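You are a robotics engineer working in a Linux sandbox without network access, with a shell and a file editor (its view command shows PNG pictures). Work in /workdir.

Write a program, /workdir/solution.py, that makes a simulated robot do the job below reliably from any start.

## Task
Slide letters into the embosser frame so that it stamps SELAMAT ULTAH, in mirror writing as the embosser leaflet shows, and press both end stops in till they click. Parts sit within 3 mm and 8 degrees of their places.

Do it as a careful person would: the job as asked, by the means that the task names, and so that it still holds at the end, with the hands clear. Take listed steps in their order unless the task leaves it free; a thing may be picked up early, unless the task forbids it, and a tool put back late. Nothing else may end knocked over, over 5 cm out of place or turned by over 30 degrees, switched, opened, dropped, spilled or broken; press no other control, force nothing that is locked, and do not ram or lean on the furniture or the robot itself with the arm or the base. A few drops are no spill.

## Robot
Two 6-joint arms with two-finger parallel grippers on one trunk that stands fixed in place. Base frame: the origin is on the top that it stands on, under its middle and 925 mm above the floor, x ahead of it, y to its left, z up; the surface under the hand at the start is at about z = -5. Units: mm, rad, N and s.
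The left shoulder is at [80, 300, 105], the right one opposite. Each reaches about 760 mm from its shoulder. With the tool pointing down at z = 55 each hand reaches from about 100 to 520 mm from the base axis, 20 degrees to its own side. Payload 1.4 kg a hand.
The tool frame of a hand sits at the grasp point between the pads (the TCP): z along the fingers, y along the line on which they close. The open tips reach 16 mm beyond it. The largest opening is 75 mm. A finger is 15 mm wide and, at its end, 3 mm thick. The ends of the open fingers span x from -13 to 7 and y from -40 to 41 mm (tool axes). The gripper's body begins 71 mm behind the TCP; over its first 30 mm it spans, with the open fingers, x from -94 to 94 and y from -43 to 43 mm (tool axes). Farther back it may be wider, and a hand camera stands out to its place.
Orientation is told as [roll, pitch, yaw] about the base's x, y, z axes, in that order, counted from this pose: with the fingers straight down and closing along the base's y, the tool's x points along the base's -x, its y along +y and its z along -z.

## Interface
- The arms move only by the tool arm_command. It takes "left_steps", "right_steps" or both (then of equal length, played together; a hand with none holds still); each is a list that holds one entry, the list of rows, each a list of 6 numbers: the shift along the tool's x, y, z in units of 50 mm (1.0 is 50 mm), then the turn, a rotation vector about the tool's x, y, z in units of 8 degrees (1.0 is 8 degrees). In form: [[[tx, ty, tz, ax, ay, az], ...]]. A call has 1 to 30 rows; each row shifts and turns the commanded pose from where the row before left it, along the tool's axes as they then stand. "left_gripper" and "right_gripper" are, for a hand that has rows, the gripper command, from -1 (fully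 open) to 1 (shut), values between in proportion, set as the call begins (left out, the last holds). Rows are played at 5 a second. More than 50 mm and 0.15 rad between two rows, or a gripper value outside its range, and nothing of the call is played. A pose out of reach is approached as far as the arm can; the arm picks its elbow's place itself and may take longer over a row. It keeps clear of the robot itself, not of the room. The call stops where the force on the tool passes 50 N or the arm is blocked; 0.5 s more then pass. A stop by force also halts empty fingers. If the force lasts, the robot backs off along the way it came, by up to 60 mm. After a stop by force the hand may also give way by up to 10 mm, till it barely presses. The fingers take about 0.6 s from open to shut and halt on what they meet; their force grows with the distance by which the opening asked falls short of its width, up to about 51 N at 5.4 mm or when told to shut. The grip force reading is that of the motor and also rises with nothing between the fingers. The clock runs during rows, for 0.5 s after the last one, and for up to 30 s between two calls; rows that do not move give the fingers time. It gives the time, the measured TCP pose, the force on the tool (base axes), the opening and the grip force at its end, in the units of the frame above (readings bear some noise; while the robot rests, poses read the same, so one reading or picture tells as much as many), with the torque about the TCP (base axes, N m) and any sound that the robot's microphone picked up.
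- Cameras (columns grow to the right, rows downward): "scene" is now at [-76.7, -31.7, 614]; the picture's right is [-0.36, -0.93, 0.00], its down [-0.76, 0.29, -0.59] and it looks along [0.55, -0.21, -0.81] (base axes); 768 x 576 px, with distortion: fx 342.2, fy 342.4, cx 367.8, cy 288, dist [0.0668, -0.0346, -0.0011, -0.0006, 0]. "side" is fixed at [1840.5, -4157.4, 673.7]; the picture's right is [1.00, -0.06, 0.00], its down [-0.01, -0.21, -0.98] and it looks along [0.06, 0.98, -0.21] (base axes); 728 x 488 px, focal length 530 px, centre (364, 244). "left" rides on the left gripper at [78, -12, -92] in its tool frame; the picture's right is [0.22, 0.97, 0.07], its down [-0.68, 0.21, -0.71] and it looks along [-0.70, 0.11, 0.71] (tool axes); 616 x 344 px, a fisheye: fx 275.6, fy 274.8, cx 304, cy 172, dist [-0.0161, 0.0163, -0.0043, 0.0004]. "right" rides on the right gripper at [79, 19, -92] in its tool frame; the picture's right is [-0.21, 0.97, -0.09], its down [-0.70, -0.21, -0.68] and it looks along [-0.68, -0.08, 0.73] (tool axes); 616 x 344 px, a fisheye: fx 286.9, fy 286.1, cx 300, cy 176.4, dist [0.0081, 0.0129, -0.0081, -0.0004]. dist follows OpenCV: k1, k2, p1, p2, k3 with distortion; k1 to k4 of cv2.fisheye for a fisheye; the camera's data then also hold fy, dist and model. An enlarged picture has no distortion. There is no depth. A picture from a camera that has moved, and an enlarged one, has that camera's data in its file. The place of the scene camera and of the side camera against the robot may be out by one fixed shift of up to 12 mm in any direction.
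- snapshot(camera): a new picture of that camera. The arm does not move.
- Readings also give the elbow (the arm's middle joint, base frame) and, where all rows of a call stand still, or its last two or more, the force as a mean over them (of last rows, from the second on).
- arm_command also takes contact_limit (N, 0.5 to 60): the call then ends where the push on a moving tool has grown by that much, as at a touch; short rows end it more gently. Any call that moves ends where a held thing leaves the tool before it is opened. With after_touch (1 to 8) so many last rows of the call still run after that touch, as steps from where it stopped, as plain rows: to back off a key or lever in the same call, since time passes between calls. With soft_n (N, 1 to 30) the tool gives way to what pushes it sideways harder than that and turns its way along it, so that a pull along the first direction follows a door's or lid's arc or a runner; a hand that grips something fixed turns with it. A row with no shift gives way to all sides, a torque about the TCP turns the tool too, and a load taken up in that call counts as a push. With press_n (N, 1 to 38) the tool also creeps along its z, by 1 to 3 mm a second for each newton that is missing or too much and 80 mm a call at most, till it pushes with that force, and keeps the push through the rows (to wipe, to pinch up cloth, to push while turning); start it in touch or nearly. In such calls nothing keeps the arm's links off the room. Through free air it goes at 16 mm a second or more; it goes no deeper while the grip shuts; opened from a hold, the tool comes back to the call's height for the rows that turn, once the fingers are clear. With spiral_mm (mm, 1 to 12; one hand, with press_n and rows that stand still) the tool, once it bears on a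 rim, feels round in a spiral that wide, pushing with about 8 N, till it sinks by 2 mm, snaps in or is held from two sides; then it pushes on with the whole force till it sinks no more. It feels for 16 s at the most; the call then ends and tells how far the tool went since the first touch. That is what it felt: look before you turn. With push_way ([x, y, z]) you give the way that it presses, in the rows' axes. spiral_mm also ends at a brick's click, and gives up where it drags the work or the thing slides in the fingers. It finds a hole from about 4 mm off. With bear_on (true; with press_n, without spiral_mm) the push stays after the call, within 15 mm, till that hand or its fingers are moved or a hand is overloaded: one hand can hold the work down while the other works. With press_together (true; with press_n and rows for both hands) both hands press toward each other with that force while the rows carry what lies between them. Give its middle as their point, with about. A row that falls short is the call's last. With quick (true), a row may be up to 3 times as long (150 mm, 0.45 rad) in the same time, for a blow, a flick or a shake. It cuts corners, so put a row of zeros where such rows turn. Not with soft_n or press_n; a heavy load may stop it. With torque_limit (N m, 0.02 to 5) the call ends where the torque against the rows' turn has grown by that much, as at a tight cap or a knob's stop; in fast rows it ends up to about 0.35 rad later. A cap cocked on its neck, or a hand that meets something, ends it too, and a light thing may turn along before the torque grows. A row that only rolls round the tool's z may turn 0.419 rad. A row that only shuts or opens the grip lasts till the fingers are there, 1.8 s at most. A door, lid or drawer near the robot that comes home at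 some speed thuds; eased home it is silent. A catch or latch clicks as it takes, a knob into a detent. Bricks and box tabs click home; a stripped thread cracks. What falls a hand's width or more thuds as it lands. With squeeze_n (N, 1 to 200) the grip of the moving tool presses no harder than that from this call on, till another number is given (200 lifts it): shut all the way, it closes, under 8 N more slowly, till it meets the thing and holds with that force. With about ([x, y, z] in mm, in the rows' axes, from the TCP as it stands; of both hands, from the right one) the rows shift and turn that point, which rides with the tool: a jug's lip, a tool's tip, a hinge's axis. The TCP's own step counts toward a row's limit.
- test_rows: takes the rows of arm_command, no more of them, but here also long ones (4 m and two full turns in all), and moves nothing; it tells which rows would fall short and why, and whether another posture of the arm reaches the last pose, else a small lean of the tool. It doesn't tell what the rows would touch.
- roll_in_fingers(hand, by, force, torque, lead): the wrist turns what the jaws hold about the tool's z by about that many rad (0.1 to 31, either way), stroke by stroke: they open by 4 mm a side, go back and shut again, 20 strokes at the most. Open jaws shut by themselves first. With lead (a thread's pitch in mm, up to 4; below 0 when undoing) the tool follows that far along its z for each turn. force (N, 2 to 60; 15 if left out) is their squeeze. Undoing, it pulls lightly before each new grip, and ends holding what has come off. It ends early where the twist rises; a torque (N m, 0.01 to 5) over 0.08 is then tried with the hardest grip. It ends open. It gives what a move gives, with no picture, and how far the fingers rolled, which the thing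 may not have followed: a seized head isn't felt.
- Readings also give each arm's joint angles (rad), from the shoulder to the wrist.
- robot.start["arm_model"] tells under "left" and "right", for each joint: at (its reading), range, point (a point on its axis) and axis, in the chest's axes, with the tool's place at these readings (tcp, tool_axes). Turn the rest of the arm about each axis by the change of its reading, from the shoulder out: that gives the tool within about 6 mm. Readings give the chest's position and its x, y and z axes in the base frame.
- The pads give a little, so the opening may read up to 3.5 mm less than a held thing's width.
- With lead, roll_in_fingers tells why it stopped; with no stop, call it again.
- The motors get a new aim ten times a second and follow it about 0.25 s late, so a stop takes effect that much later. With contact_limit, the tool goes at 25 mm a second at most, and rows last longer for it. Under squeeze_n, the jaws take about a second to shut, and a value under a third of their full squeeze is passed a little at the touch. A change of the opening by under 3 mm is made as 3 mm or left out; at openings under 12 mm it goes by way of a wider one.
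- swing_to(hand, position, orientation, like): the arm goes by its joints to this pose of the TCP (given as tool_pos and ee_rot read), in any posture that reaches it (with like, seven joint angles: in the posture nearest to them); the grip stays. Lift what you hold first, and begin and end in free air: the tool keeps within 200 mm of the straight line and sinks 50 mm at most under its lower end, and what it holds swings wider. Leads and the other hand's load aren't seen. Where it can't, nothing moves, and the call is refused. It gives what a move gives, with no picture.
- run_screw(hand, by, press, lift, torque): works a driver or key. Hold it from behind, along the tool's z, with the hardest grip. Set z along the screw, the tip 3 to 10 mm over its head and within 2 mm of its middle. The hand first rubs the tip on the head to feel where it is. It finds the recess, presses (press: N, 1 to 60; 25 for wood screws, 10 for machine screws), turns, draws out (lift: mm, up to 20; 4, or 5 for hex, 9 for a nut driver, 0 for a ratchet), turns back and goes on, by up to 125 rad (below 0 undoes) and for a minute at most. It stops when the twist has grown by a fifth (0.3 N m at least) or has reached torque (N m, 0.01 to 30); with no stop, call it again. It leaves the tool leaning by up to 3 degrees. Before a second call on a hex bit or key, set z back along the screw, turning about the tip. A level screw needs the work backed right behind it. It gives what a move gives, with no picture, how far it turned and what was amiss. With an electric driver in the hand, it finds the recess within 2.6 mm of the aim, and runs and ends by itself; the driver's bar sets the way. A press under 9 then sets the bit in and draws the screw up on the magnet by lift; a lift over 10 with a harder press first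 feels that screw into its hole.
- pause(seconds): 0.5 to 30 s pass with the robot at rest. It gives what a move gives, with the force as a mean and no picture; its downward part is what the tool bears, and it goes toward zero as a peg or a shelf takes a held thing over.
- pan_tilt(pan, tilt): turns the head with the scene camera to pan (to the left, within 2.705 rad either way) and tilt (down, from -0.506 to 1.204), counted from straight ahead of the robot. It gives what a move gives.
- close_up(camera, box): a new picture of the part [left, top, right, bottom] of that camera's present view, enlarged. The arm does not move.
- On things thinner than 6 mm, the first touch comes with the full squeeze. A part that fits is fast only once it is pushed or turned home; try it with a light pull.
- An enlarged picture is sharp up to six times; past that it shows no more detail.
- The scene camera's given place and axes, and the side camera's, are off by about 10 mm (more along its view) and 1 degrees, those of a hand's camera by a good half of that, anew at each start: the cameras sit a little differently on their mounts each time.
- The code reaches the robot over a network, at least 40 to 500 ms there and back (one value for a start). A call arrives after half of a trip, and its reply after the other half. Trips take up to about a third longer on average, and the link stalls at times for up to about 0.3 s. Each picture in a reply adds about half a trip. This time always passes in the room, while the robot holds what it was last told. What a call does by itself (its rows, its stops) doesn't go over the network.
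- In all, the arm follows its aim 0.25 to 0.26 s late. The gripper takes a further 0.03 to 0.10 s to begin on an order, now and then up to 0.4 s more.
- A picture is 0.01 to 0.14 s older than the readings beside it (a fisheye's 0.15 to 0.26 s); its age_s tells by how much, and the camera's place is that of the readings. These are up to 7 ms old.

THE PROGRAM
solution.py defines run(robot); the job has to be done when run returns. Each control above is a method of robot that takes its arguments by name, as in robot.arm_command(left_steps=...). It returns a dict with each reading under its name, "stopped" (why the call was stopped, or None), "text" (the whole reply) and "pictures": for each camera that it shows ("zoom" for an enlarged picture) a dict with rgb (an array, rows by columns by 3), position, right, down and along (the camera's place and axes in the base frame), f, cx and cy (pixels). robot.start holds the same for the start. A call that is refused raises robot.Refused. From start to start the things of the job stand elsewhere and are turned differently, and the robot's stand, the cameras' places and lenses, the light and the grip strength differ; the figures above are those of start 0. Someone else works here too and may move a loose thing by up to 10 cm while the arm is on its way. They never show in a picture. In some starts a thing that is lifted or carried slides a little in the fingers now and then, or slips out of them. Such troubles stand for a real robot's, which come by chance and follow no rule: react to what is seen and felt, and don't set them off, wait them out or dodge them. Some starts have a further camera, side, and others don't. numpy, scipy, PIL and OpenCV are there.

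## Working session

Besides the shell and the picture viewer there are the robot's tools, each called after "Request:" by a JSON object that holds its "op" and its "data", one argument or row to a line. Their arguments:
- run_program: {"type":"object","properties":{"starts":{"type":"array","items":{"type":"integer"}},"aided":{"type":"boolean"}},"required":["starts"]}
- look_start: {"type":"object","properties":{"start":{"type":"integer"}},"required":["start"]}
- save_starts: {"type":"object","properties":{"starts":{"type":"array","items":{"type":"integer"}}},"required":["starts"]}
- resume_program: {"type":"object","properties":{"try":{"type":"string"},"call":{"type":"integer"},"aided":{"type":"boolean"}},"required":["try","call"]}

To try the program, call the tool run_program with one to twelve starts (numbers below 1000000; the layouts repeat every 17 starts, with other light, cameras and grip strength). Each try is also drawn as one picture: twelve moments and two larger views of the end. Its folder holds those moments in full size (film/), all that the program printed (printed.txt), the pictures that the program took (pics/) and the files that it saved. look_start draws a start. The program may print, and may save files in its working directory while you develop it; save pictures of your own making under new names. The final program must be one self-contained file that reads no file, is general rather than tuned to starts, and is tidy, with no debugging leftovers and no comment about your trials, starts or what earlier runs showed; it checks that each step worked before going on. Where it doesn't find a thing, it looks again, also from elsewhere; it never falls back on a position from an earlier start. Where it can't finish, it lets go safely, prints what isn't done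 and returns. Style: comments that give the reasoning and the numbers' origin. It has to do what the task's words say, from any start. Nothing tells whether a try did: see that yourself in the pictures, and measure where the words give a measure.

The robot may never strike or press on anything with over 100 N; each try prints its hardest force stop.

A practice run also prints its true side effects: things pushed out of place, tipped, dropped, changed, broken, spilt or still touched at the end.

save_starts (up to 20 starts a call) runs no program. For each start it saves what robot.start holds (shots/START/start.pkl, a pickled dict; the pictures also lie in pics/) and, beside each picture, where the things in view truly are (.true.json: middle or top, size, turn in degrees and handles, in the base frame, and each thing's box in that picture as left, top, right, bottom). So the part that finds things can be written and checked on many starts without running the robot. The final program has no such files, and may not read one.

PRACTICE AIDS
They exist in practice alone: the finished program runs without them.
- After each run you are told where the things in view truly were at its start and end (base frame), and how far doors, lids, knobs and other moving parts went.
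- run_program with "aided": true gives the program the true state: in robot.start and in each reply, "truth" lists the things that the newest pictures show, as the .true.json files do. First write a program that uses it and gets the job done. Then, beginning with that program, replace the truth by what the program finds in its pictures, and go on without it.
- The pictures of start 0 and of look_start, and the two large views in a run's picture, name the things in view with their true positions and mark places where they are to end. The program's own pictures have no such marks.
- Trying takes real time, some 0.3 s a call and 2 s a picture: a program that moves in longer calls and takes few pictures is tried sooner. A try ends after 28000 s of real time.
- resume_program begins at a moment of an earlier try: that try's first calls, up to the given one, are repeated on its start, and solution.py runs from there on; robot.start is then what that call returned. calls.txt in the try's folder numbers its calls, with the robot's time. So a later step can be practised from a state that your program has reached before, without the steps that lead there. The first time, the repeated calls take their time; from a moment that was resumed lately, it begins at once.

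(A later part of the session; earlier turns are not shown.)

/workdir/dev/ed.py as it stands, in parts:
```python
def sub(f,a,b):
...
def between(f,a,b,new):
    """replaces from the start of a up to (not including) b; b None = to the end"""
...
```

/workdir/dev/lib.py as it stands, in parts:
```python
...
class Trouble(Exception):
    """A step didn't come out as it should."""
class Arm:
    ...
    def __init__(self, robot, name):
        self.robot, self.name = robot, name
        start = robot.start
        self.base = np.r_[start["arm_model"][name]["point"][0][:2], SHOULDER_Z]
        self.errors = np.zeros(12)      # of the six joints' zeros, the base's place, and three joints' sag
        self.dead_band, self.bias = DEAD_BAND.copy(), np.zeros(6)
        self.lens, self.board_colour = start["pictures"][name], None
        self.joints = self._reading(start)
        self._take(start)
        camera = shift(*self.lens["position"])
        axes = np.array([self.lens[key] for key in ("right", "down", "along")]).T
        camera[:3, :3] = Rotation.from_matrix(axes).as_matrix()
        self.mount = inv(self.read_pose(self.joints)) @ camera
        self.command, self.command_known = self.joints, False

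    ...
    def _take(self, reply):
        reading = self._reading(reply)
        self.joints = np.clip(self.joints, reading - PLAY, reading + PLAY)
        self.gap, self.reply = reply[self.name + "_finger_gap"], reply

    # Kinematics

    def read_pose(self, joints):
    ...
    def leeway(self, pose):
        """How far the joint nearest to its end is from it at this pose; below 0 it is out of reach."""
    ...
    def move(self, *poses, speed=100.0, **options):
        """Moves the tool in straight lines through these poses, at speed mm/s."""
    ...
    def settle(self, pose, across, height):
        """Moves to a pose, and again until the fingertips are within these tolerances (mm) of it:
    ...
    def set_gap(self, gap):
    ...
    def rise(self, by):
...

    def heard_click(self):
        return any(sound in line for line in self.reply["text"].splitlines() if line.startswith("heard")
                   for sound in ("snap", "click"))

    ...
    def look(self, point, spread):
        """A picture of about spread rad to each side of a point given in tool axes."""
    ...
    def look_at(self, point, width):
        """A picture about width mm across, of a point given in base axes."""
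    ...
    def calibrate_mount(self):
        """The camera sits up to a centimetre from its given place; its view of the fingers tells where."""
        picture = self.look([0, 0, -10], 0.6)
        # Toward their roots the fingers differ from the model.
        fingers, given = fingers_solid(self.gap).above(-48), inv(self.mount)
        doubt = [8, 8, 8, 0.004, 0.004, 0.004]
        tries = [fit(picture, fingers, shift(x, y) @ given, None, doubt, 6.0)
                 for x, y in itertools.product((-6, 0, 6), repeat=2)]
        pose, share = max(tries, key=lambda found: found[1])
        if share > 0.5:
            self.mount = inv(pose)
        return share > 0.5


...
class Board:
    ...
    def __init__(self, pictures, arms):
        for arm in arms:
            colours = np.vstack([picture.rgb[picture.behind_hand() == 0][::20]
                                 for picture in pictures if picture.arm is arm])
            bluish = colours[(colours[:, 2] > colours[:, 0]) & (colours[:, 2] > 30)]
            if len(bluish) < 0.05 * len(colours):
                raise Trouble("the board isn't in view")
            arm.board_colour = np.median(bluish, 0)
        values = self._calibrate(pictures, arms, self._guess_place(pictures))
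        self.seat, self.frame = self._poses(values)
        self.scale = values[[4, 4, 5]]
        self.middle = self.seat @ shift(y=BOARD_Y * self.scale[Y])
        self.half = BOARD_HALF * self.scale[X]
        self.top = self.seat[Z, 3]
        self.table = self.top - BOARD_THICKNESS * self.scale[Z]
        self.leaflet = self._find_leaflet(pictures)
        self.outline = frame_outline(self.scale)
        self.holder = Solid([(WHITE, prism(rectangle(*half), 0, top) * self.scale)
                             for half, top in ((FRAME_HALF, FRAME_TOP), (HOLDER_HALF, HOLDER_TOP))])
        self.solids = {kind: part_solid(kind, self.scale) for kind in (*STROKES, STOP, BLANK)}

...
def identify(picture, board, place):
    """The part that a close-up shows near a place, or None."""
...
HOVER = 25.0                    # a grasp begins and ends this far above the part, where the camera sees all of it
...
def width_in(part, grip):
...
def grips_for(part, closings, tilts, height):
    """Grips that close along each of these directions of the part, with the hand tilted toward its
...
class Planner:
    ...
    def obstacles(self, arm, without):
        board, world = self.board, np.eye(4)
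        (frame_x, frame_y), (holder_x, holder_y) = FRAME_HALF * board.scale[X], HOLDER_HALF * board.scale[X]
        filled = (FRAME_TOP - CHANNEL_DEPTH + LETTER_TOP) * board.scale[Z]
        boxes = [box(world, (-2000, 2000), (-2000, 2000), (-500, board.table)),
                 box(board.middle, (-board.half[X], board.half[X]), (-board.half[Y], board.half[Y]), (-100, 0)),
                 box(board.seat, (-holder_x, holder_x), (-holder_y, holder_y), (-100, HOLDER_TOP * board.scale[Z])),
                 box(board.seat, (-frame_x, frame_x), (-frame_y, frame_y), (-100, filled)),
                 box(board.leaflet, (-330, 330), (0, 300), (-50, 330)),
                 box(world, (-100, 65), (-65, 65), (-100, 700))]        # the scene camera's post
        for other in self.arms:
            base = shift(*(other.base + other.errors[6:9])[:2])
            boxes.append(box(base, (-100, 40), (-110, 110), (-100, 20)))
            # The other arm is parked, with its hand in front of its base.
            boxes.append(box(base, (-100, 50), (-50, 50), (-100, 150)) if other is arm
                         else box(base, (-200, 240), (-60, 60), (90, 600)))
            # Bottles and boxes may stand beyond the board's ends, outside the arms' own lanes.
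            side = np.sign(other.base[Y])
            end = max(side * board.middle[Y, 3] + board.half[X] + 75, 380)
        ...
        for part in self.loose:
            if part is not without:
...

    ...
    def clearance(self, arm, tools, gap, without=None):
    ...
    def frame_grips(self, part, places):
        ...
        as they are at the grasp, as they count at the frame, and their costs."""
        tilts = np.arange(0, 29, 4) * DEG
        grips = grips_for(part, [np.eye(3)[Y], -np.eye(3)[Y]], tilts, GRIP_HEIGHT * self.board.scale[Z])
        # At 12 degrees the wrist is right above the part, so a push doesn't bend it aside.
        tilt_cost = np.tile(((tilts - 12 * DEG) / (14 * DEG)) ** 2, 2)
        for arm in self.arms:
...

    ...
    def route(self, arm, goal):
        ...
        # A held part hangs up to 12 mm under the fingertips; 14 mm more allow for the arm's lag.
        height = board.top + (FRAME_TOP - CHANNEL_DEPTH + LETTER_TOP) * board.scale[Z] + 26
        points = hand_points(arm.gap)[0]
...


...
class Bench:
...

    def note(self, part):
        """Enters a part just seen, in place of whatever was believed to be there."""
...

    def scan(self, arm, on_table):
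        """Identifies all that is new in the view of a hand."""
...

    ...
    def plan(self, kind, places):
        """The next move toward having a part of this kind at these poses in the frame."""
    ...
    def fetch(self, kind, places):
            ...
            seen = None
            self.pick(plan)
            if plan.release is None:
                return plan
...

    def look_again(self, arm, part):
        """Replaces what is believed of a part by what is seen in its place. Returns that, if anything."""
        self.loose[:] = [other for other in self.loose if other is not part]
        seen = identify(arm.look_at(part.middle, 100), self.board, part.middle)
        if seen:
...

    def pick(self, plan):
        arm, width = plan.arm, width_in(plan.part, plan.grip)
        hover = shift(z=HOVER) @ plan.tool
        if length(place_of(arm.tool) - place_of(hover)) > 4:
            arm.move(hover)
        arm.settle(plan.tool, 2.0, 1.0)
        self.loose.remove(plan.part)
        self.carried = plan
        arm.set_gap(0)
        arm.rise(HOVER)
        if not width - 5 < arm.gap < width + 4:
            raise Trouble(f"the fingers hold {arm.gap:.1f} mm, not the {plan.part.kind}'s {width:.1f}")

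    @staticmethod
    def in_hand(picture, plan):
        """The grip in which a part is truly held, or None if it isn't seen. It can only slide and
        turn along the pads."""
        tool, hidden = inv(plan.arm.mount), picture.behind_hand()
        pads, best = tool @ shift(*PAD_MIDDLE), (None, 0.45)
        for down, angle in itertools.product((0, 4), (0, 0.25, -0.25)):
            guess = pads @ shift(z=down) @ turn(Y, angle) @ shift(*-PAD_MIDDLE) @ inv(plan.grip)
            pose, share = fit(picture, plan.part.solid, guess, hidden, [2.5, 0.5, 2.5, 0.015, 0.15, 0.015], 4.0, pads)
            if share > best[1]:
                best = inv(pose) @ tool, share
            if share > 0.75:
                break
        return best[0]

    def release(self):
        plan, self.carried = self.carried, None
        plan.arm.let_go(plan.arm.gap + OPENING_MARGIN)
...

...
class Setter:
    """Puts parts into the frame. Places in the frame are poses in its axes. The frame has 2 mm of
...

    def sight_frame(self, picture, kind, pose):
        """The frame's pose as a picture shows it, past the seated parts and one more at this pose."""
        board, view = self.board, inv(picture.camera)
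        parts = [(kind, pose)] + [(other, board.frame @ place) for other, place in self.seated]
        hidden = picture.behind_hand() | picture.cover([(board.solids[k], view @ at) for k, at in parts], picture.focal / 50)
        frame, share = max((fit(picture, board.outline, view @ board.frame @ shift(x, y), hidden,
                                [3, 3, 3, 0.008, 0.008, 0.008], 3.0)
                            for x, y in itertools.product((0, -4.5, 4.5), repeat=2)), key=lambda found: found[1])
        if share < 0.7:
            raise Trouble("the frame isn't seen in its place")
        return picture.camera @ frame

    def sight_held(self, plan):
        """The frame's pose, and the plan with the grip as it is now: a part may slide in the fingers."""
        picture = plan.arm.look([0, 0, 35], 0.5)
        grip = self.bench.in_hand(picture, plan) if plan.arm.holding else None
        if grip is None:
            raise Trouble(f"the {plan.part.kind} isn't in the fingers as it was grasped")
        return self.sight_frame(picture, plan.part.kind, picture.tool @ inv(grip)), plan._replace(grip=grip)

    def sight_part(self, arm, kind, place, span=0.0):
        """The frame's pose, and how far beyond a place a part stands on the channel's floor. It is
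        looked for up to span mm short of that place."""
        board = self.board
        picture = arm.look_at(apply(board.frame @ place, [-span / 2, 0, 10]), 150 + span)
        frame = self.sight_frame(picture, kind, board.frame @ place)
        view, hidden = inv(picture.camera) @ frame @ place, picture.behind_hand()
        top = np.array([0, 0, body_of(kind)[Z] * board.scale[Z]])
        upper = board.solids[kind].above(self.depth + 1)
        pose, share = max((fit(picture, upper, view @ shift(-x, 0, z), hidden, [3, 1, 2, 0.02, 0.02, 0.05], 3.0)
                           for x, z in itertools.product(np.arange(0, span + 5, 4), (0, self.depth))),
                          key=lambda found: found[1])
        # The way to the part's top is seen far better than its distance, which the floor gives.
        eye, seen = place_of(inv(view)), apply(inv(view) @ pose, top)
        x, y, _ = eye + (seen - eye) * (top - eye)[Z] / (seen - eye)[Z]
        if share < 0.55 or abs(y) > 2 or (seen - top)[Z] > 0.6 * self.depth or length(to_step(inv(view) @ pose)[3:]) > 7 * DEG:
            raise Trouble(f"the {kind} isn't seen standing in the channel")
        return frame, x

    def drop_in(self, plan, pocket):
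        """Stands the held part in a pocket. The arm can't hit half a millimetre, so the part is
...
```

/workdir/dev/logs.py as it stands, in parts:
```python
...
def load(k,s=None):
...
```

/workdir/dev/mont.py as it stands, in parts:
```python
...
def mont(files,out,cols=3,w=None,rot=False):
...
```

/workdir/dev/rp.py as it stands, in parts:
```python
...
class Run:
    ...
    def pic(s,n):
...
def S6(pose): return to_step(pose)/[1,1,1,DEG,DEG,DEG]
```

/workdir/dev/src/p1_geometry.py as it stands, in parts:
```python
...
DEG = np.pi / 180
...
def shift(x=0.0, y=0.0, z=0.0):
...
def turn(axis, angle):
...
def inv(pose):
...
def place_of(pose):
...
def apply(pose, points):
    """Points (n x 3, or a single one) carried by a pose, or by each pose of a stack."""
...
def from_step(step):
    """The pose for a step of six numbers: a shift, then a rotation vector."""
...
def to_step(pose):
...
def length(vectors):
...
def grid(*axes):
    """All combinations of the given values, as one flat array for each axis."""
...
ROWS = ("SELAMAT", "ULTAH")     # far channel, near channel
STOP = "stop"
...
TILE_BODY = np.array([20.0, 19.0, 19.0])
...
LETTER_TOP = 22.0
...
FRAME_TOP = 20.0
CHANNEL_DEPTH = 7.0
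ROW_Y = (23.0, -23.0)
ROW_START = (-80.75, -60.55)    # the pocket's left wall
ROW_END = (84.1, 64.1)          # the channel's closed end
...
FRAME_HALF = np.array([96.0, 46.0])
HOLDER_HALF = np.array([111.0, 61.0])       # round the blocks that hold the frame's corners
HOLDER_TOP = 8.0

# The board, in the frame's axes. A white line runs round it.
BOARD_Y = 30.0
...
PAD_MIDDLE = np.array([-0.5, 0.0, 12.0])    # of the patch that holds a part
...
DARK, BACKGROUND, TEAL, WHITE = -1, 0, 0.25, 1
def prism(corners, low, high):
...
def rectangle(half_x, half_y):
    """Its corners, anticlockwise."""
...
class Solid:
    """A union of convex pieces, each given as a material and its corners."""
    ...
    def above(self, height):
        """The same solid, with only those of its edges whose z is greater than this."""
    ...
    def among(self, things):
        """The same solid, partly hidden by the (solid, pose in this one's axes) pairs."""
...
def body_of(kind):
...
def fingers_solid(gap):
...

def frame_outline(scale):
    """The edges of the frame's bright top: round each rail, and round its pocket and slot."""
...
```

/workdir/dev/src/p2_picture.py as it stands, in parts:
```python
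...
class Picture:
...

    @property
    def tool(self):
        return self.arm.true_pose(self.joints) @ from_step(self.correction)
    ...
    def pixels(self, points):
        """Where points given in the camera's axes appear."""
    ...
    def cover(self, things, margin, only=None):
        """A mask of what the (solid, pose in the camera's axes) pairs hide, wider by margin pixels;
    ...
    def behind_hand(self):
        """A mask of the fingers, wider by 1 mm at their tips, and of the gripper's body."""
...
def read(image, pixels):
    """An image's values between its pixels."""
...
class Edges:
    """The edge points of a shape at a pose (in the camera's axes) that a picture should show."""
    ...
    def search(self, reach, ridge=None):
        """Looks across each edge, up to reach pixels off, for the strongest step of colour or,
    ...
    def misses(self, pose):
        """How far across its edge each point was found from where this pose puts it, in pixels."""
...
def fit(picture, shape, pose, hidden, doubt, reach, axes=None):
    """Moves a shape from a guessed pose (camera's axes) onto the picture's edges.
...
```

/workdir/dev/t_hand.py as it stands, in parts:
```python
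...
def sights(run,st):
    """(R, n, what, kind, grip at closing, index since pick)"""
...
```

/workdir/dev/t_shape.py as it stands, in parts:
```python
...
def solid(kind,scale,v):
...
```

```bash
cd /workdir/dev && cat hooks.py rec.py lg show.py rp.py t_fr.py t_hand.py ed.py build.py
```

```text
# dev hooks: log what is seen
def _hook(robot):
    global LOG, fit, identify
    robot=Rec(robot); np.set_printoptions(precision=1,suppress=True,linewidth=200)
    lf=open('dev.txt','w')
    def LOG(*a): print(f'[{robot.n}]',*a,file=lf,flush=True)
    look=Arm.look
    def look2(s,*a):
        p=look(s,*a); p.n=robot.n; robot.note(pic=s.name,joints=s.joints,gap=s.gap,errors=s.errors,mount=s.mount,colour=s.board_colour); return p
    Arm.look=look2
    fol=Arm.follow
    def fol2(s,path,*a,**k):
        j=s.joints; fol(s,path,*a,**k); robot.note(move=s.name,j0=j,path=np.array(path),joints=s.joints,bias=s.bias,db=s.dead_band,free=k.get('free',True),cmd=s.command)
    Arm.follow=fol2
    f0=fit
    def fit(p,shape,pose,*a):
        r=f0(p,shape,pose,*a)
        if not _hook.quiet:
            _hook.best.append((shape,float(r[1]),r[0]))
            robot.note(fit=p.n,cls=type(shape).__name__,pixels=Edges(p,shape,r[0],a[0]).pixels.astype(np.float16),share=r[1],pose=r[0],guess=pose)
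        return r
    _hook.quiet=False; _hook.best=[]; i0=identify
    def identify(p,b,place,*a):
        _hook.quiet=True; r=i0(p,b,place,*a); _hook.quiet=False
        robot.note(fit=p.n,place=place,kind=r and r.kind,pose=r and r.pose,pixels=Edges(p,r.solid,inv(p.camera)@r.pose).pixels.astype(np.float32) if r else [])
        LOG('identify',place,*((r.kind,r.middle,round(yaw_of(r.pose)/DEG),round(r.pose[2,2],2)) if r else ('-',))); return r
    bi=Board.__init__
    def bi2(s,p,a):
        bi(s,p,a); robot.note(board={k:v for k,v in s.__dict__.items() if isinstance(v,(np.ndarray,float))})
        LOG('board',to_step(s.seat)[:3],round(yaw_of(s.seat)/DEG,1),s.scale.round(3).tolist(),'leaflet',to_step(inv(s.middle)@s.leaflet)[1].round(),'corr',np.std([q.correction for q in p],0)/[1,1,1,DEG,DEG,DEG])
        for q in a: LOG(q.name,q.errors[:6]/DEG,q.errors[6:9])
    Board.__init__=bi2
    pk=Bench.pick
    def pk2(s,plan):
        LOG('pick',plan.part.kind,plan.arm.name,place_of(plan.tool),'tilt',round(-np.arcsin(plan.tool[2,0])/DEG),'cost',round(plan.cost,1),'to','frame' if plan.release is None else place_of(plan.release)); pk(s,plan); LOG('  gap',plan.arm.gap)
    Bench.pick=pk2
    def rel(s,pose):
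        r=min((inv(s.board.in_channel(k,ROW_START[k]+POCKET[X]/2))@pose for k in(0,1)),key=lambda q:abs(q[1,3])); return S6(r)
    sh=Setter.sight_held
    def sh2(s,plan):
        _hook.best=[]; f,p=sh(s,plan); a=p.arm
        LOG('  held','slip',S6(plan.grip@inv(p.grip))[[0,2,4]],'frame',S6(inv(s.board.frame)@f)[:3],'rel',rel(s,inv(f)@a.tool@inv(p.grip)),'F',a.reply[a.name+'_ft_force'],_shares()); return f,p
    Setter.sight_held=sh2
    def _shares(): return [round(max([q[1] for q in _hook.best if isinstance(q[0],c)],default=0),2) for c in(Solid,Outline)]
    sp=Setter.sight_part
    def sp2(s,arm,kind,place,*a):
        _hook.best=[]; r=None
        try: r=sp(s,arm,kind,place,*a); return r
        finally:
            b=[max([q for q in _hook.best if isinstance(q[0],c)],key=lambda q:q[1],default=None) for c in(Solid,Outline)]
            LOG('  part',kind,arm.name,r and r[1] is not None and round(r[1],1),b[0] and S6(inv(b[1][2]@place)@b[0][2]),_shares())
    Setter.sight_part=sp2
    tk=Arm._take
    def tk2(s,r):
        tk(s,r)
        for l in r['text'].split('\n'):
            if l.startswith('heard'): LOG(l,r[s.name+'_ft_force'])
    Arm._take=tk2
    ti=Trouble.__init__
    def ti2(s,*a): ti(s,*a); LOG('TROUBLE',*a)
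    Trouble.__init__=ti2
    return robot
def S6(pose): return to_step(pose)/[1,1,1,DEG,DEG,DEG]
_run0=run
def run(robot):
    try: _run0(_hook(robot))
    except Exception as e:
        import traceback; LOG(traceback.format_exc()); print('CRASH',repr(e))
import pickle as _pk, time as _tm
class Rec:
    """dev only: logs every call and reply"""
    def __init__(s,robot):
        s._r=robot; s.start=robot.start; s.Refused=robot.Refused; s._f=open('log.pkl','wb'); s.n=0
        s._put('start',{},robot.start,0)
    def _put(s,name,kw,r,dt):
        q={k:v for k,v in r.items() if k!='pictures'}
        q['pictures']={c:{a:b for a,b in p.items() if a!='rgb'} for c,p in r.get('pictures',{}).items()}
        _pk.dump((s.n,name,kw,q,dt),s._f); s._f.flush()
    def note(s,**kw):
        _pk.dump((s.n,'note',kw,{},0),s._f); s._f.flush()
    def __getattr__(s,name):
        f=getattr(s._r,name)
        def g(**kw):
            t=_tm.time(); s.n+=1
            try: r=f(**kw)
            except s.Refused as e:
                s._put(name,kw,{'refused':str(e)},_tm.time()-t); raise
            s._put(name,kw,r,_tm.time()-t); return r
        return g
#!/bin/bash
# lg run start [tail n]
grep -v identify /workdir/runs/$(printf %03d $1)_start$2/dev.txt | grep -v ' gap ' | sed 's/frame \[[^]]*\] //; s/  */ /g; s/\[ /[/g; s/ \]/]/g' | cut -c1-170 | tail -n ${3:-1000}
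"""show.py run start cols width n n n ... : the zooms of these calls with the fitted edges"""
import sys; from logs import *; from mont import mont
def show(run,start,ns,cols=3,w=500,over=True,out='/workdir/view/a.png',crop=None):
    L=load(run,start); ims=[]
    for n in ns:
        c=[r for k,name,kw,r,_ in L if k==n and 'zoom' in r.get('pictures',{})]
        if not c: print('no picture',n); continue
        im=cv2.imread(c[0]['pictures']['zoom']['file'])
        if over:
            F=[kw for k,name,kw,r,_ in L if name=='note' and kw.get('fit')==n]
            for c in {f.get('cls') for f in F}:
                    kw=max([f for f in F if f.get('cls')==c],key=lambda f:f.get('share',0))
                    for u,v in np.array(kw['pixels'],float).reshape(-1,2): cv2.circle(im,(int(u*16),int(v*16)),10,(0,255,0),-1,cv2.LINE_AA,4)
        if crop: h=im.shape[0]; im=im[int(crop[1]*h):int(crop[3]*h),int(crop[0]*h):int(crop[2]*h)]
        im=im[::-1,::-1].copy(); im=cv2.resize(im,(w,w*im.shape[0]//im.shape[1]),interpolation=cv2.INTER_CUBIC if w>im.shape[1] else cv2.INTER_AREA)
        cv2.putText(im,str(n),(4,18),0,0.6,(0,255,255),2); ims.append(im)
    mont(ims,out,cols)
if __name__=='__main__':
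    a=[int(x) for x in sys.argv[1:]]
    show(a[0],a[1],a[4:],a[2],abs(a[3]),a[3]>0)
"""replay: pictures of a hooked run"""
from logs import *; from lib import *; import lib, copy
from off import FakeRobot, draw, label
class Run:
    def __init__(s,run,start):
        s.L=L=load(run,start); R=FakeRobot(L[0][3]); s.arms={n:Arm(R,n) for n in('left','right')}
        s.zoom={n:r['pictures']['zoom'] for n,name,kw,r,_ in L if name=='close_up' and 'pictures' in r}
        s.notes=[(n,kw) for n,name,kw,r,_ in L if name=='note']
        s.pn={n:kw for n,kw in s.notes if 'pic' in kw}
        s.board=B=Board.__new__(Board); B.__dict__.update(next(kw['board'] for n,kw in s.notes if 'board' in kw))
        B.outline=frame_outline(B.scale); B.solids={k:part_solid(k,B.scale) for k in (*STROKES,STOP,BLANK)}
        B.holder=Solid([(WHITE,prism(rectangle(*h),0,t)*B.scale) for h,t in((FRAME_HALF,FRAME_TOP),(HOLDER_HALF,HOLDER_TOP))])
        s.ids=[kw for n,kw in s.notes if 'place' in kw]
        s.truth={n:r['truth'] for n,name,kw,r,_ in L if r.get('truth')}
    def pic(s,n):
        kw=s.pn[n]; a=copy.copy(s.arms[kw['pic']]); a.joints,a.gap,a.errors,a.mount,a.board_colour=kw['joints'],kw['gap'],kw['errors'],kw['mount'],kw['colour']
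        return Picture(dict(s.zoom[n],rgb=rgb(s.zoom[n])),a)
def S6(pose): return to_step(pose)/[1,1,1,DEG,DEG,DEG]
from t_hand import *; import sys,time
for arg in sys.argv[1:]:
    run,st=map(int,arg.split(':')); R,S=sights(run,st); B=R.board
    order=[(k,r,i) for r,w in enumerate(ROWS) for i,k in enumerate((*w,STOP))]; idx=-1; seated=[]; rows=[]; HH=[]; lastw='part'
    for n,w,kind,G,i in S:
        if w=='held' and lastw=='part':
            if idx>=0: seated.append((order[idx][0],home))
            idx+=1; k,r,j=order[idx]; assert k==kind
            pocket=B.in_channel(r,ROW_START[r]+11.7); home=pocket if k==STOP else B.in_channel(r,ROW_END[r]-20*(j+.5)); np_=0
        lastw=w
        p=R.pic(n); view=inv(p.camera); tool=inv(p.arm.mount); sol=B.solids[kind]
        if w=='held':
            sh=sol.among([(fingers_solid(body_of(kind)[1]*B.scale[1]+1.2),G)]); pads=tool@shift(*PAD_MIDDLE)
            T=[fit(p,sh,tool@shift(d*.8,0,d*.6)@inv(G),None,[2,.5,2,.015,.06,.015],2.,pads) for d in(0,-2.5,2.5,-5,5)]
            pose,s=max(T,key=lambda t:t[1]); at=p.camera@pose
            sec=max([t[1] for t in T if length(place_of(t[0])-place_of(pose))>1.5],default=0)
            if i<2: HH.append(np.r_[n,s,sec,S6(G@p.arm.mount@pose)])
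        else: at=B.frame@(pocket if np_==0 else home); np_+=1
        hidden=p.behind_hand()|p.cover([(sol,view@at)]+[(B.solids[k],view@B.frame@q) for k,q in seated],p.focal/50)
        T=[fit(p,B.outline,view@B.frame@shift(x,y),hidden,[3,3,2,.006,.006,.008],3.) for x,y in itertools.product((0,-4.5,4.5),repeat=2)]
        f,s=max(T,key=lambda t:t[1]); sec=max([t[1] for t in T if length(place_of(t[0]@pocket)-place_of(f@pocket))>1.5],default=0)
        rows.append(np.r_[n,s,sec,S6(inv(B.frame@pocket)@p.camera@f@pocket)])
    for name,A in('frame',np.array(rows)),('held',np.array(HH)):
        print(arg,name,len(A),'score',np.percentile(A[:,1],[0,10,50]),'margin',np.percentile(A[:,1]-A[:,2],[0,10,50]),'mean',A[:,3:].mean(0).round(1),'sd',A[:,3:].std(0).round(1))
        z=np.abs(A[:,3:]-np.median(A[:,3:],0))/([4,4,3,1,1,1.5] if name=='frame' else [2.5,1,2.5,1.5,3,1.5])
        for a in A[(z.max(1)>1)|(A[:,1]-A[:,2]<0.02)][:6]: print('    ',a.round(2))
from rp import *; from mont import mont
import re
def sights(run,st):
    """(R, n, what, kind, grip at closing, index since pick)"""
    R=Run(run,st); out=[]; G=None
    for l in open(rundir(run,st)+'/dev.txt'):
        m=re.match(r'\[(\d+)\] +(pick|held|part) (\w+)',l)
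        if not m: continue
        n=int(m[1])
        if m[2]=='pick':
            kind=m[3]; k=[k for k in R.ids if k['fit']<=n and k['kind']==kind][-1]
            n0=next(q for q,name,kw,r,_ in R.L if q>n and any('gripper' in x for x in kw))
            j=[kw['joints'] for q,kw in R.notes if 'move' in kw and q<n0][-1]; G=inv(k['pose'])@R.pic(k['fit']).arm.true_pose(j); i=0
            H=inv(G); H[1,3]-=apply(H,[0,0,12])[1]; G=inv(H)
        else: out.append((n,m[2],kind,G,i)); i+=1
    return R,out
if __name__=='__main__':
    ims=[]
    for st,ns in (0,(356,358)),(23,(511,513,541)),(4,(145,)):
        R,S=sights(13,st)
        for n,w,kind,G,i in S:
            if n not in ns: continue
            p=R.pic(n); tool=inv(p.arm.mount); sol=R.board.solids[kind]; h=p.behind_hand()
            pose,sh=fit(p,sol,tool@inv(G),h,[1.5,.5,1.5,.015,.02,.015],2.5,tool@shift(*PAD_MIDDLE)); print(n,sh,S6(G@p.arm.mount@pose),p.gap)
            c=p.pixels(apply(pose,[0,0,10])).astype(int); k=3
            im=cv2.resize(np.ascontiguousarray((p.rgb[...,::-1]+h[...,None]*[30,0,0]).clip(0,255).astype(np.uint8)[c[1]-85:c[1]+85,c[0]-85:c[0]+85]),None,fx=k,fy=k,interpolation=cv2.INTER_CUBIC)
            e=Edges(p,sol,pose,h).search(1.8)
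            for u,ok in zip(e.pixels,(np.abs(e.misses(pose))<1.1)&(e.weights>.25)): cv2.circle(im,tuple((((u-c+85+.5)*k-.5)*16).astype(int)),20,(0,255,0) if ok else (0,0,255),-1,cv2.LINE_AA,4)
            ims.append(label(im,str(n)))
    mont(ims,'../view/a.png',3)
def sub(f,a,b):
    f=f if '/' in f or f.endswith('.py') else __import__('glob').glob(f'/workdir/dev/src/{f}_*.py')[0]
    s=open(f).read(); assert s.count(a)==1,(f,s.count(a),a); open(f,'w').write(s.replace(a,b))
def between(f,a,b,new):
    """replaces from the start of a up to (not including) b; b None = to the end"""
    f=__import__('glob').glob(f'/workdir/dev/src/{f}_*.py')[0]
    s=open(f).read(); assert s.count(a)==1,(f,s.count(a),a); i=s.index(a); j=len(s) if b is None else s.index(b,i+1)
    open(f,'w').write(s[:i]+new+s[j:])
import glob,sys
src=''.join(open(f).read() for f in sorted(glob.glob('/workdir/dev/src/p*.py')))
open('/workdir/dev/lib.py','w').write(src)
if len(sys.argv)>1 and sys.argv[1]!='final':
    src+='\n'+open('/workdir/dev/rec.py').read()+''.join(open('/workdir/dev/'+f).read() for f in sys.argv[1:])
if len(sys.argv)>1: open('/workdir/solution.py','w').write(src)
compile(src,'s','exec')
```

```bash
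cd /workdir/dev && python3 build.py && python3 -c "
from logs import *
L=load(13,4)
for n,name,kw,r,dt in L:
    if 148<=n<=154 and name!='note': print(n,name,[k for k in kw if 'grip' in k],r.get('time'),r.get('left_finger_gap'),r.get('right_finger_gap'),list(r.keys())[:4], {c:p.get('age_s') for c,p in r.get('pictures',{}).items()},round(dt,1))
import collections
# gap change after set_gap
for st in (0,4,13,23):
    L=[x for x in load(13,st) if x[1]!='note']
    out=[]
    for a,b in zip(L,L[1:]):
        g=[k for k in a[2] if 'gripper' in k]
        if g:
            h=g[0].split('_')[0]; nxt=next((x[3][h+'_finger_gap'] for x in L if x[0]>a[0] and h+'_finger_gap' in x[3]),None)
            if nxt is not None and abs(nxt-a[3][h+'_finger_gap'])>0.6: out.append((a[0],round(a[2][g[0]],2),a[3][h+'_finger_gap'],nxt))
    print(st,out, 'real time',round(sum(x[4] for x in L)))
"
```

```text
148 close_up [] None None None ['stopped', 'text', '2.09 times; it has an f, cx and cy of its own', 'truth'] {'zoom': 0.176} 1.0
149 arm_command ['left_gripper'] 193.1 29.1 30.2 ['stopped', 'text', 'time', 'left_tool_pos'] {} 1.7
150 arm_command [] 194.4 29.1 30.2 ['stopped', 'text', 'time', 'left_tool_pos'] {} 1.3
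151 arm_command [] 198.4 29.1 30.2 ['stopped', 'text', 'time', 'left_tool_pos'] {} 4.0
152 arm_command ['left_gripper'] 199.4 0.0 30.2 ['stopped', 'text', 'time', 'left_tool_pos'] {} 1.5
153 close_up [] None None None ['stopped', 'text', '2.51 times; it has an f, cx and cy of its own', 'truth'] {'zoom': 0.184} 1.1
0 [] real time 863
4 [] real time 309
13 [] real time 1487
23 [(492, 0.22, 21.8, 29.1)] real time 1237
```

```bash
cd /workdir/dev && cat > /tmp/e1.py <<'EOF'
from ed import *
# best of several starts
s=open('src/p2_picture.py').read()
s+='''

def best_fit(picture, shape, guesses, hidden, doubt, reach, axes=None):
    """As fit, from several guesses, as edges that lie side by side can trap one. The first is the
    likeliest, so a fit has to be better by 0.006 for each mm that it lies from there."""
    return max((fit(picture, shape, guess, hidden, doubt, reach, axes) for guess in guesses),
               key=lambda found: found[1] - 0.006 * length(place_of(found[0]) - place_of(guesses[0])))
'''
open('src/p2_picture.py','w').write(s)
between('p3','        doubt = [8, 8, 8, 0.004','        if share > 0.5:','''        pose, share = best_fit(picture, fingers, shift(*grid((0, -6, 6), (0, -6, 6))) @ given, None,
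                               [8, 8, 8, 0.004, 0.004, 0.004], 6.0)
''')
sub('p3','''        self.lens, self.board_colour = start["pictures"][name], None
''','''        self.lens, self.board_colour, self.clicks = start["pictures"][name], None, 0
''')
sub('p3','''        self.gap, self.reply = reply[self.name + "_finger_gap"], reply
''','''        self.gap, self.reply = reply[self.name + "_finger_gap"], reply
        self.clicks += any(line.startswith("heard") and ("snap" in line or "click" in line)
                           for line in reply["text"].splitlines())
''')
between('p3','    def heard_click','    @property\n    def holding','')
between('p4','        self.holder = Solid(','        self.solids =','''        self.holder = holder_solid(self.scale)
''')
sub('p1','''HOLDER_TOP = 8.0
''','''HOLDER_TOP = 8.0
FILLED_TOP = FRAME_TOP - CHANNEL_DEPTH + LETTER_TOP
''')
sub('p1','''def frame_outline(scale):''','''def holder_solid(scale):
    """The room that the frame takes up, with its corner blocks and both rows filled."""
    rows = np.array([ROW_END[0], ROW_Y[0] + TILE_BODY[Y] / 2])
    return Solid([(WHITE, prism(rectangle(*half), 0, top) * scale)
                  for half, top in ((HOLDER_HALF, HOLDER_TOP), (FRAME_HALF, FRAME_TOP), (rows, FILLED_TOP))])


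def frame_outline(scale):''')
sub('p6','''        filled = (FRAME_TOP - CHANNEL_DEPTH + LETTER_TOP) * board.scale[Z]
''','')
sub('p6','(-100, filled))','(-100, FILLED_TOP * board.scale[Z]))')
sub('p6','(FRAME_TOP - CHANNEL_DEPTH + LETTER_TOP) * board.scale[Z] + 26','FILLED_TOP * board.scale[Z] + 26')
sub('p6','''        tilts = np.arange(0, 29, 4) * DEG
        grips = grips_for(part, [np''','''        tilts = np.arange(-8, 29, 4) * DEG
        grips = grips_for(part, [np''')
sub('p6','''        # At 12 degrees the wrist is right above the part, so a push doesn't bend it aside.
        tilt_cost = np.tile(((tilts - 12 * DEG) / (14 * DEG)) ** 2, 2)''','''        # At 12 degrees the wrist is right above the part, so a push doesn't bend it aside; with
        # less, the camera has a steeper view of the frame.
        tilt_cost = np.tile(((tilts - 4 * DEG) / (16 * DEG)) ** 2, 2)''')
sub('p7','''            self.pick(plan)
            if plan.release is None:''','''            plan = self.pick(plan)
            if plan.release is None:''')
between('p7','    def pick(self, plan):','    def release(self):','''    def pick(self, plan):
        """Grasps and lifts a part. Returns the plan with the grip as it came out."""
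        arm, width = plan.arm, width_in(plan.part, plan.grip)
        hover = shift(z=HOVER) @ plan.tool
        if length(place_of(arm.tool) - place_of(hover)) > 4:
            arm.move(hover)
        arm.settle(plan.tool, 2.0, 1.0)
        # The closing fingers centre and square the part, so only a miss along the pads remains.
        miss = from_step(to_step(inv(plan.tool) @ arm.tool) * [1, 0, 1, 0, 1, 0])
        self.forget(plan.part)
        self.carried = plan._replace(tool=plan.tool @ miss, grip=plan.grip @ miss)
        arm.set_gap(0)
        arm.rise(HOVER)
        if not width - 5 < arm.gap < width + 4:
            raise Trouble(f"the fingers hold {arm.gap:.1f} mm, not the {plan.part.kind}'s {width:.1f}")
        return self.carried

    @staticmethod
    def in_hand(picture, plan):
        """The grip in which a part is truly held, or None if it isn't seen near the planned one.
        It can only slide and turn along the pads."""
        tool = inv(plan.arm.mount)
        # The pads give by 0.6 mm each.
        held = plan.part.solid.among([(fingers_solid(width_in(plan.part, plan.grip) + 1.2), plan.grip)])
        across_view = np.outer([0.8, 0, 0.6], [0, -2.5, 2.5, -5, 5])
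        pose, share = best_fit(picture, held, tool @ shift(*across_view) @ inv(plan.grip), None,
                               [2, 0.5, 2, 0.015, 0.03, 0.015], 2.0, tool @ shift(*PAD_MIDDLE))
        return inv(pose) @ tool if share > 0.45 else None

''')
sub('p7','''        self.loose[:] = [other for other in self.loose if other is not part]
        seen = identify(''','''        self.forget(part)
        seen = identify(''')
sub('p7','''    def scan(self, arm, on_table):''','''    def forget(self, part):
        self.loose[:] = [other for other in self.loose if other is not part]

    def scan(self, arm, on_table):''')
sub('p7','''    def note(self, part):''','''    def step_aside(self, arm):
        """Raises and turns a hand a little, for another view of what is under it."""
        tools = shift(z=10) @ arm.tool @ turn(Z, np.array([0.4, -0.4, 0]))
        good = (arm.leeway(tools) > 0) & (self.planner.clearance(arm, tools, arm.gap) > 8)
        arm.move(tools[good.argmax() if good.any() else -1], rest=2)

    def note(self, part):''')
between('p8','    def sight_frame(','    def drop_in(','''    def sight_frame(self, picture, kind, pose):
        """The frame's pose as a picture shows it, past the seated parts and one more at this pose;
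        None if it isn't seen."""
        board, view = self.board, inv(picture.camera)
        parts = [(kind, pose)] + [(other, board.frame @ place) for other, place in self.seated]
        hidden = picture.behind_hand() | picture.cover([(board.solids[k], view @ at) for k, at in parts], picture.focal / 50)
        guesses = view @ board.frame @ shift(*grid((0, -4.5, 4.5), (0, -4.5, 4.5)))
        frame, share = best_fit(picture, board.outline, guesses, hidden, [3, 3, 2, 0.006, 0.006, 0.008], 3.0)
        return picture.camera @ frame if share > 0.65 else None

    def sight_held(self, plan):
        """The frame's pose, and the grip as it is now: a part may slide in the fingers."""
        picture = plan.arm.look([0, 0, 35], 0.5)
        grip = self.bench.in_hand(picture, plan) if plan.arm.holding else None
        if grip is None:
            raise Trouble(f"the {plan.part.kind} isn't in the fingers as it was grasped")
        frame = self.sight_frame(picture, plan.part.kind, picture.tool @ inv(grip))
        if frame is None:
            raise Trouble("the frame isn't seen in its place")
        return frame, grip

    def in_channel(self, picture, frame, kind, place):
        """How far beyond a place a part stands on the channel's floor; None if it isn't seen there."""
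        board, view = self.board, inv(picture.camera) @ frame @ place
        upper = board.solids[kind].above(self.depth + 1).among(
            [(board.solids[other], inv(place) @ at) for other, at in self.seated if length(place_of(inv(place) @ at)) < 60])
        guesses = view @ shift(*grid((0, -4, 4, -8, 8), [0], (0, self.depth)))
        pose, share = best_fit(picture, upper, guesses, picture.behind_hand(), [3, 1, 2, 0.02, 0.02, 0.05], 3.0)
        # The way to the part's top is seen far better than its distance, which the floor gives.
        top = np.array([0, 0, body_of(kind)[Z] * board.scale[Z]])
        eye, seen = place_of(inv(view)), apply(inv(view) @ pose, top)
        x, y, _ = eye + (seen - eye) * (top - eye)[Z] / (seen - eye)[Z]
        standing = abs(y) < 2 and (seen - top)[Z] < 0.6 * self.depth and length(to_step(inv(view) @ pose)[3:]) < 7 * DEG
        return x if share > 0.45 and standing else None

    def sight_part(self, arm, kind, place):
        """The frame's pose, and how far beyond a place in it a part stands."""
        for again in range(3):
            if again:
                self.bench.step_aside(arm)
            picture = arm.look_at(apply(self.board.frame @ place, [0, 0, 10]), 150)
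            frame = self.sight_frame(picture, kind, self.board.frame @ place)
            x = None if frame is None else self.in_channel(picture, frame, kind, place)
            if x is not None:
                return frame, x
        raise Trouble(f"the {kind} isn't seen standing in the channel")

''')
EOF
python3 /tmp/e1.py 2>&1 || PYTHONPATH=. python3 /tmp/e1.py; python3 build.py
python3 - <<'EOF'
import sys; sys.path.insert(0,'.')
from ed import *
sub('rp.py',"B.holder=Solid([(WHITE,prism(rectangle(*h),0,t)*B.scale) for h,t in((FRAME_HALF,FRAME_TOP),(HOLDER_HALF,HOLDER_TOP))])","B.holder=holder_solid(B.scale)")
EOF
cat > t_sp.py <<'EOF'
from t_hand import *; import sys,time
np.set_printoptions(precision=2,suppress=True,linewidth=200)
bf=lib.best_fit; last=[]
def bf2(*a):
    r=bf(*a); last.append(r); return r
lib.best_fit=bf2
for arg in sys.argv[1:]:
    run,st=map(int,arg.split(':')); R,S=sights(run,st); B=R.board; T=Setter([]); T.board=B
    order=[(k,r,i) for r,w in enumerate(ROWS) for i,k in enumerate((*w,STOP))]; idx=-1; rows=[]; HH=[]; lastw='part'; t0=time.time()
    for n,w,kind,G,i in S:
        if w=='held' and lastw=='part':
            if idx>=0: T.seated.append((order[idx][0],home))
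            idx+=1; k,r,j=order[idx]; assert k==kind
            pocket=B.in_channel(r,ROW_START[r]+11.7); home=pocket if k==STOP else B.in_channel(r,ROW_END[r]-20*(j+.5)); np_=0
        lastw=w
        if w=='held': continue
        p=R.pic(n); place=pocket if np_==0 else home; np_+=1
        f=T.sight_frame(p,kind,B.frame@place)
        if f is None: print('  no frame',n,last[-1][1]); continue
        x=T.in_channel(p,f,kind,place)
        rows.append(np.r_[n,last[-2][1],last[-1][1],99 if x is None else x,S6(inv(inv(p.camera)@f@place)@last[-1][0]),kind==STOP])
    A=np.array(rows); print(arg,len(A),'frame',np.percentile(A[:,1],[0,10,50]),'part',np.percentile(A[:,2],[0,10,50]),'mean',A[:,4:].mean(0),'sd',A[:,4:].std(0),round(time.time()-t0))
    for a in A[(np.abs(A[:,3])>1.9)|(A[:,2]<0.55)|(A[:,-1]>0)]: print('   ',a)
EOF
python3 t_sp.py 13:0 13:4 13:13 13:23
```

```text
Traceback (most recent call last):
  File "/tmp/e1.py", line 1, in <module>
    from ed import *
ModuleNotFoundError: No module named 'ed'
13:0 15 frame [0.88 0.92 0.98] part [0.34 0.77 0.84] mean [ 0.02  0.49 -0.51  0.22 -0.09 -0.13  0.  ] sd [1.47 0.45 0.29 0.48 0.51 0.36 0.  ] 4
    [254.     0.99   0.79   2.4    2.19   0.46  -0.6   -0.    -0.13  -0.12   0.  ]
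    [287.     0.96   0.76   2.23   2.44   1.12  -0.53   1.15  -0.2   -0.01   0.  ]
    [327.     0.96   0.84   2.5    2.73   1.16  -0.68   0.45  -0.11  -0.19   0.  ]
    [366.     0.98   0.34  99.     0.29   0.65  -0.86  -0.26  -0.63  -1.26   0.  ]
13:4 5 frame [0.88 0.9  0.94] part [0.75 0.8  0.86] mean [-0.11 -0.02  1.19  0.57  0.3  -0.08  0.  ] sd [0.84 1.07 2.85 1.04 0.13 0.17 0.  ] 1
    [153.     0.94   0.75  99.    -1.37  -2.12   6.87   2.63   0.5    0.19   0.  ]
13:13 28 frame [0.95 0.98 0.99] part [0.78 0.81 0.89] mean [ 0.24  0.27  0.03 -0.02 -0.1  -0.25  0.14] sd [0.64 0.24 0.35 0.16 0.6  0.45 0.35] 8
    [296.     0.98   0.88   2.59   2.51   0.1    0.31   0.05   0.12  -0.12   0.  ]
    [329.     0.99   0.91   2.2    0.99   0.01   1.31  -0.54  -1.63  -1.41   1.  ]
    [337.     0.99   0.96   0.08   0.48   0.08  -0.52   0.1    0.74  -0.3    1.  ]
    [533.     0.98   0.99  -1.18  -0.47   0.09   0.63  -0.04  -0.35   0.08   1.  ]
    [539.     0.98   0.86   0.84   0.14  -0.1   -0.11  -0.36   2.41   0.13   1.  ]
13:23 27 frame [0.72 0.8  0.93] part [0.65 0.67 0.77] mean [ 0.05  0.38 -0.28  0.09  0.28  0.13  0.11] sd [1.62 0.3  1.49 0.41 0.61 0.44 0.31] 7
    [351.     0.97   0.92   1.16   0.63   0.15   0.13   0.11   1.3   -0.38   1.  ]
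    [358.     0.98   0.92   0.13   0.32   0.1   -1.08   0.02   1.8   -0.41   1.  ]
    [556.     0.94   0.74  99.     6.75  -0.28   7.01   0.    -0.8    0.     1.  ]
```

```bash
cd /workdir/dev && ./lg 13 4 8; cat > /tmp/a.py <<'EOF'
import sys; sys.path.insert(0,'/workdir/dev')
from t_hand import *
np.set_printoptions(precision=2,suppress=True,linewidth=200)
R=Run(13,4); B=R.board; T=Setter([]); T.board=B
print([(t['name'],t.get('middle') or t.get('top')) for t in R.truth[153]][:20])
T.seated=[(k,B.in_channel(0,ROW_END[0]-20*(j+.5))) for j,k in enumerate('SE')]
place=B.in_channel(0,ROW_START[0]+11.7); p=R.pic(153); f=T.sight_frame(p,'L',B.frame@place); view=inv(p.camera)@f@place
up=B.solids['L'].above(T.depth+1); h=p.behind_hand(); ims=[]
for z in 0,T.depth:
    pose,sh=fit(p,up,view@shift(0,0,z),h,[3,1,2,.02,.02,.05],3.); print(sh,S6(inv(view)@pose))
    c=p.pixels(apply(view,[0,0,10])).astype(int); k=3
    im=cv2.resize(np.ascontiguousarray((p.rgb[...,::-1]+h[...,None]*[30,0,0]).clip(0,255).astype(np.uint8)[c[1]-85:c[1]+85,c[0]-85:c[0]+85]),None,fx=k,fy=k,interpolation=cv2.INTER_CUBIC)
    e=Edges(p,up,pose,h).search(1.8)
    for u,ok in zip(e.pixels,(np.abs(e.misses(pose))<1.1)&(e.weights>.25)): cv2.circle(im,tuple((((u-c+85+.5)*k-.5)*16).astype(int)),20,(0,255,0) if ok else (0,0,255),-1,cv2.LINE_AA,4)
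    ims.append(im)
mont(ims,'../view/a.png',2); print(place_of(inv(view)))
for g in view @ shift(*grid((0, -4, 4, -8, 8), [0], (0, T.depth))):
    pose,sh=fit(p,up,g,h,[3,1,2,.02,.02,.05],3.); print(round(sh,2),S6(inv(view)@pose))
EOF
python3 /tmp/a.py
```

```text
[123] part E left 0.8 [0.8 0.9 -0.3 0. 0.3 0.1] [0.9, 0.94]
[132] part E left 0.2 [0.1 0.4 -0.6 0.2 0.6 -0.] [0.95, 0.94]
[135] pick L left [472.8 100. 31.6] tilt 12 cost 1.3 to frame
[143] held slip [-0.2 0.7 1.7] rel [-5.2 4.3 29.6 10.5 2. 0.9] F [0.5, 0.3, 1.2] [0.89, 1.0]
[145] held slip [-0.6 0.6 0.] rel [-4.5 3.1 12.6 9.7 0.3 -0.1] F [0.0, -1.4, 1.5] [0.9, 0.99]
[148] held slip [0.9 -0.7 -0.1] rel [0.9 0.5 1.1 0.2 -0. -0.1] F [-0.7, 0.1, -0.9] [0.88, 0.98]
[153] TROUBLE the L isn't seen standing in the channel
[153] part L left None [-1.5 -2.4 7.1 2.4 0.4 0.1] [0.83, 0.94]
[('letter s tile', None), ('letter e tile', None), ('letter l tile', None), ('letter a tile', None), ('letter m tile', None), ('letter a tile', None), ('letter t tile', None), ('letter u tile', None), ('letter a tile', None), ('letter l tile', None), ('letter t tile', None), ('letter h tile', None), ('end stop', None), ('end stop', None), ('embosser frame', None), ('embosser board', None)]
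0.70973915 [ 0.45  0.5  -0.07 -0.29 -0.04 -0.48]
0.7529409 [-1.37 -2.12  6.87  2.63  0.5   0.19]
[-22.2  -81.5  151.53]
0.71 [ 0.45  0.5  -0.07 -0.29 -0.04 -0.48]
0.75 [-1.37 -2.12  6.87  2.63  0.5   0.19]
0.55 [-2.44  0.01  0.62 -0.57  0.06 -0.27]
0.4 [-3.09 -1.04  4.53  1.9   0.21  2.43]
0.29 [ 4.08  1.02  1.27 -1.58 -0.31 -0.62]
0.28 [ 5.03 -0.01  2.88 -1.64 -0.12 -1.39]
0.27 [-6.75  0.15  0.5  -0.48 -0.02 -0.6 ]
0.28 [-6.02  0.13  2.46 -2.17 -0.18 -0.01]
0.23 [ 7.94  1.2   1.04 -1.39 -0.05 -0.32]
0.18 [ 8.72 -0.69  4.1  -0.04 -0.14 -0.24]
```

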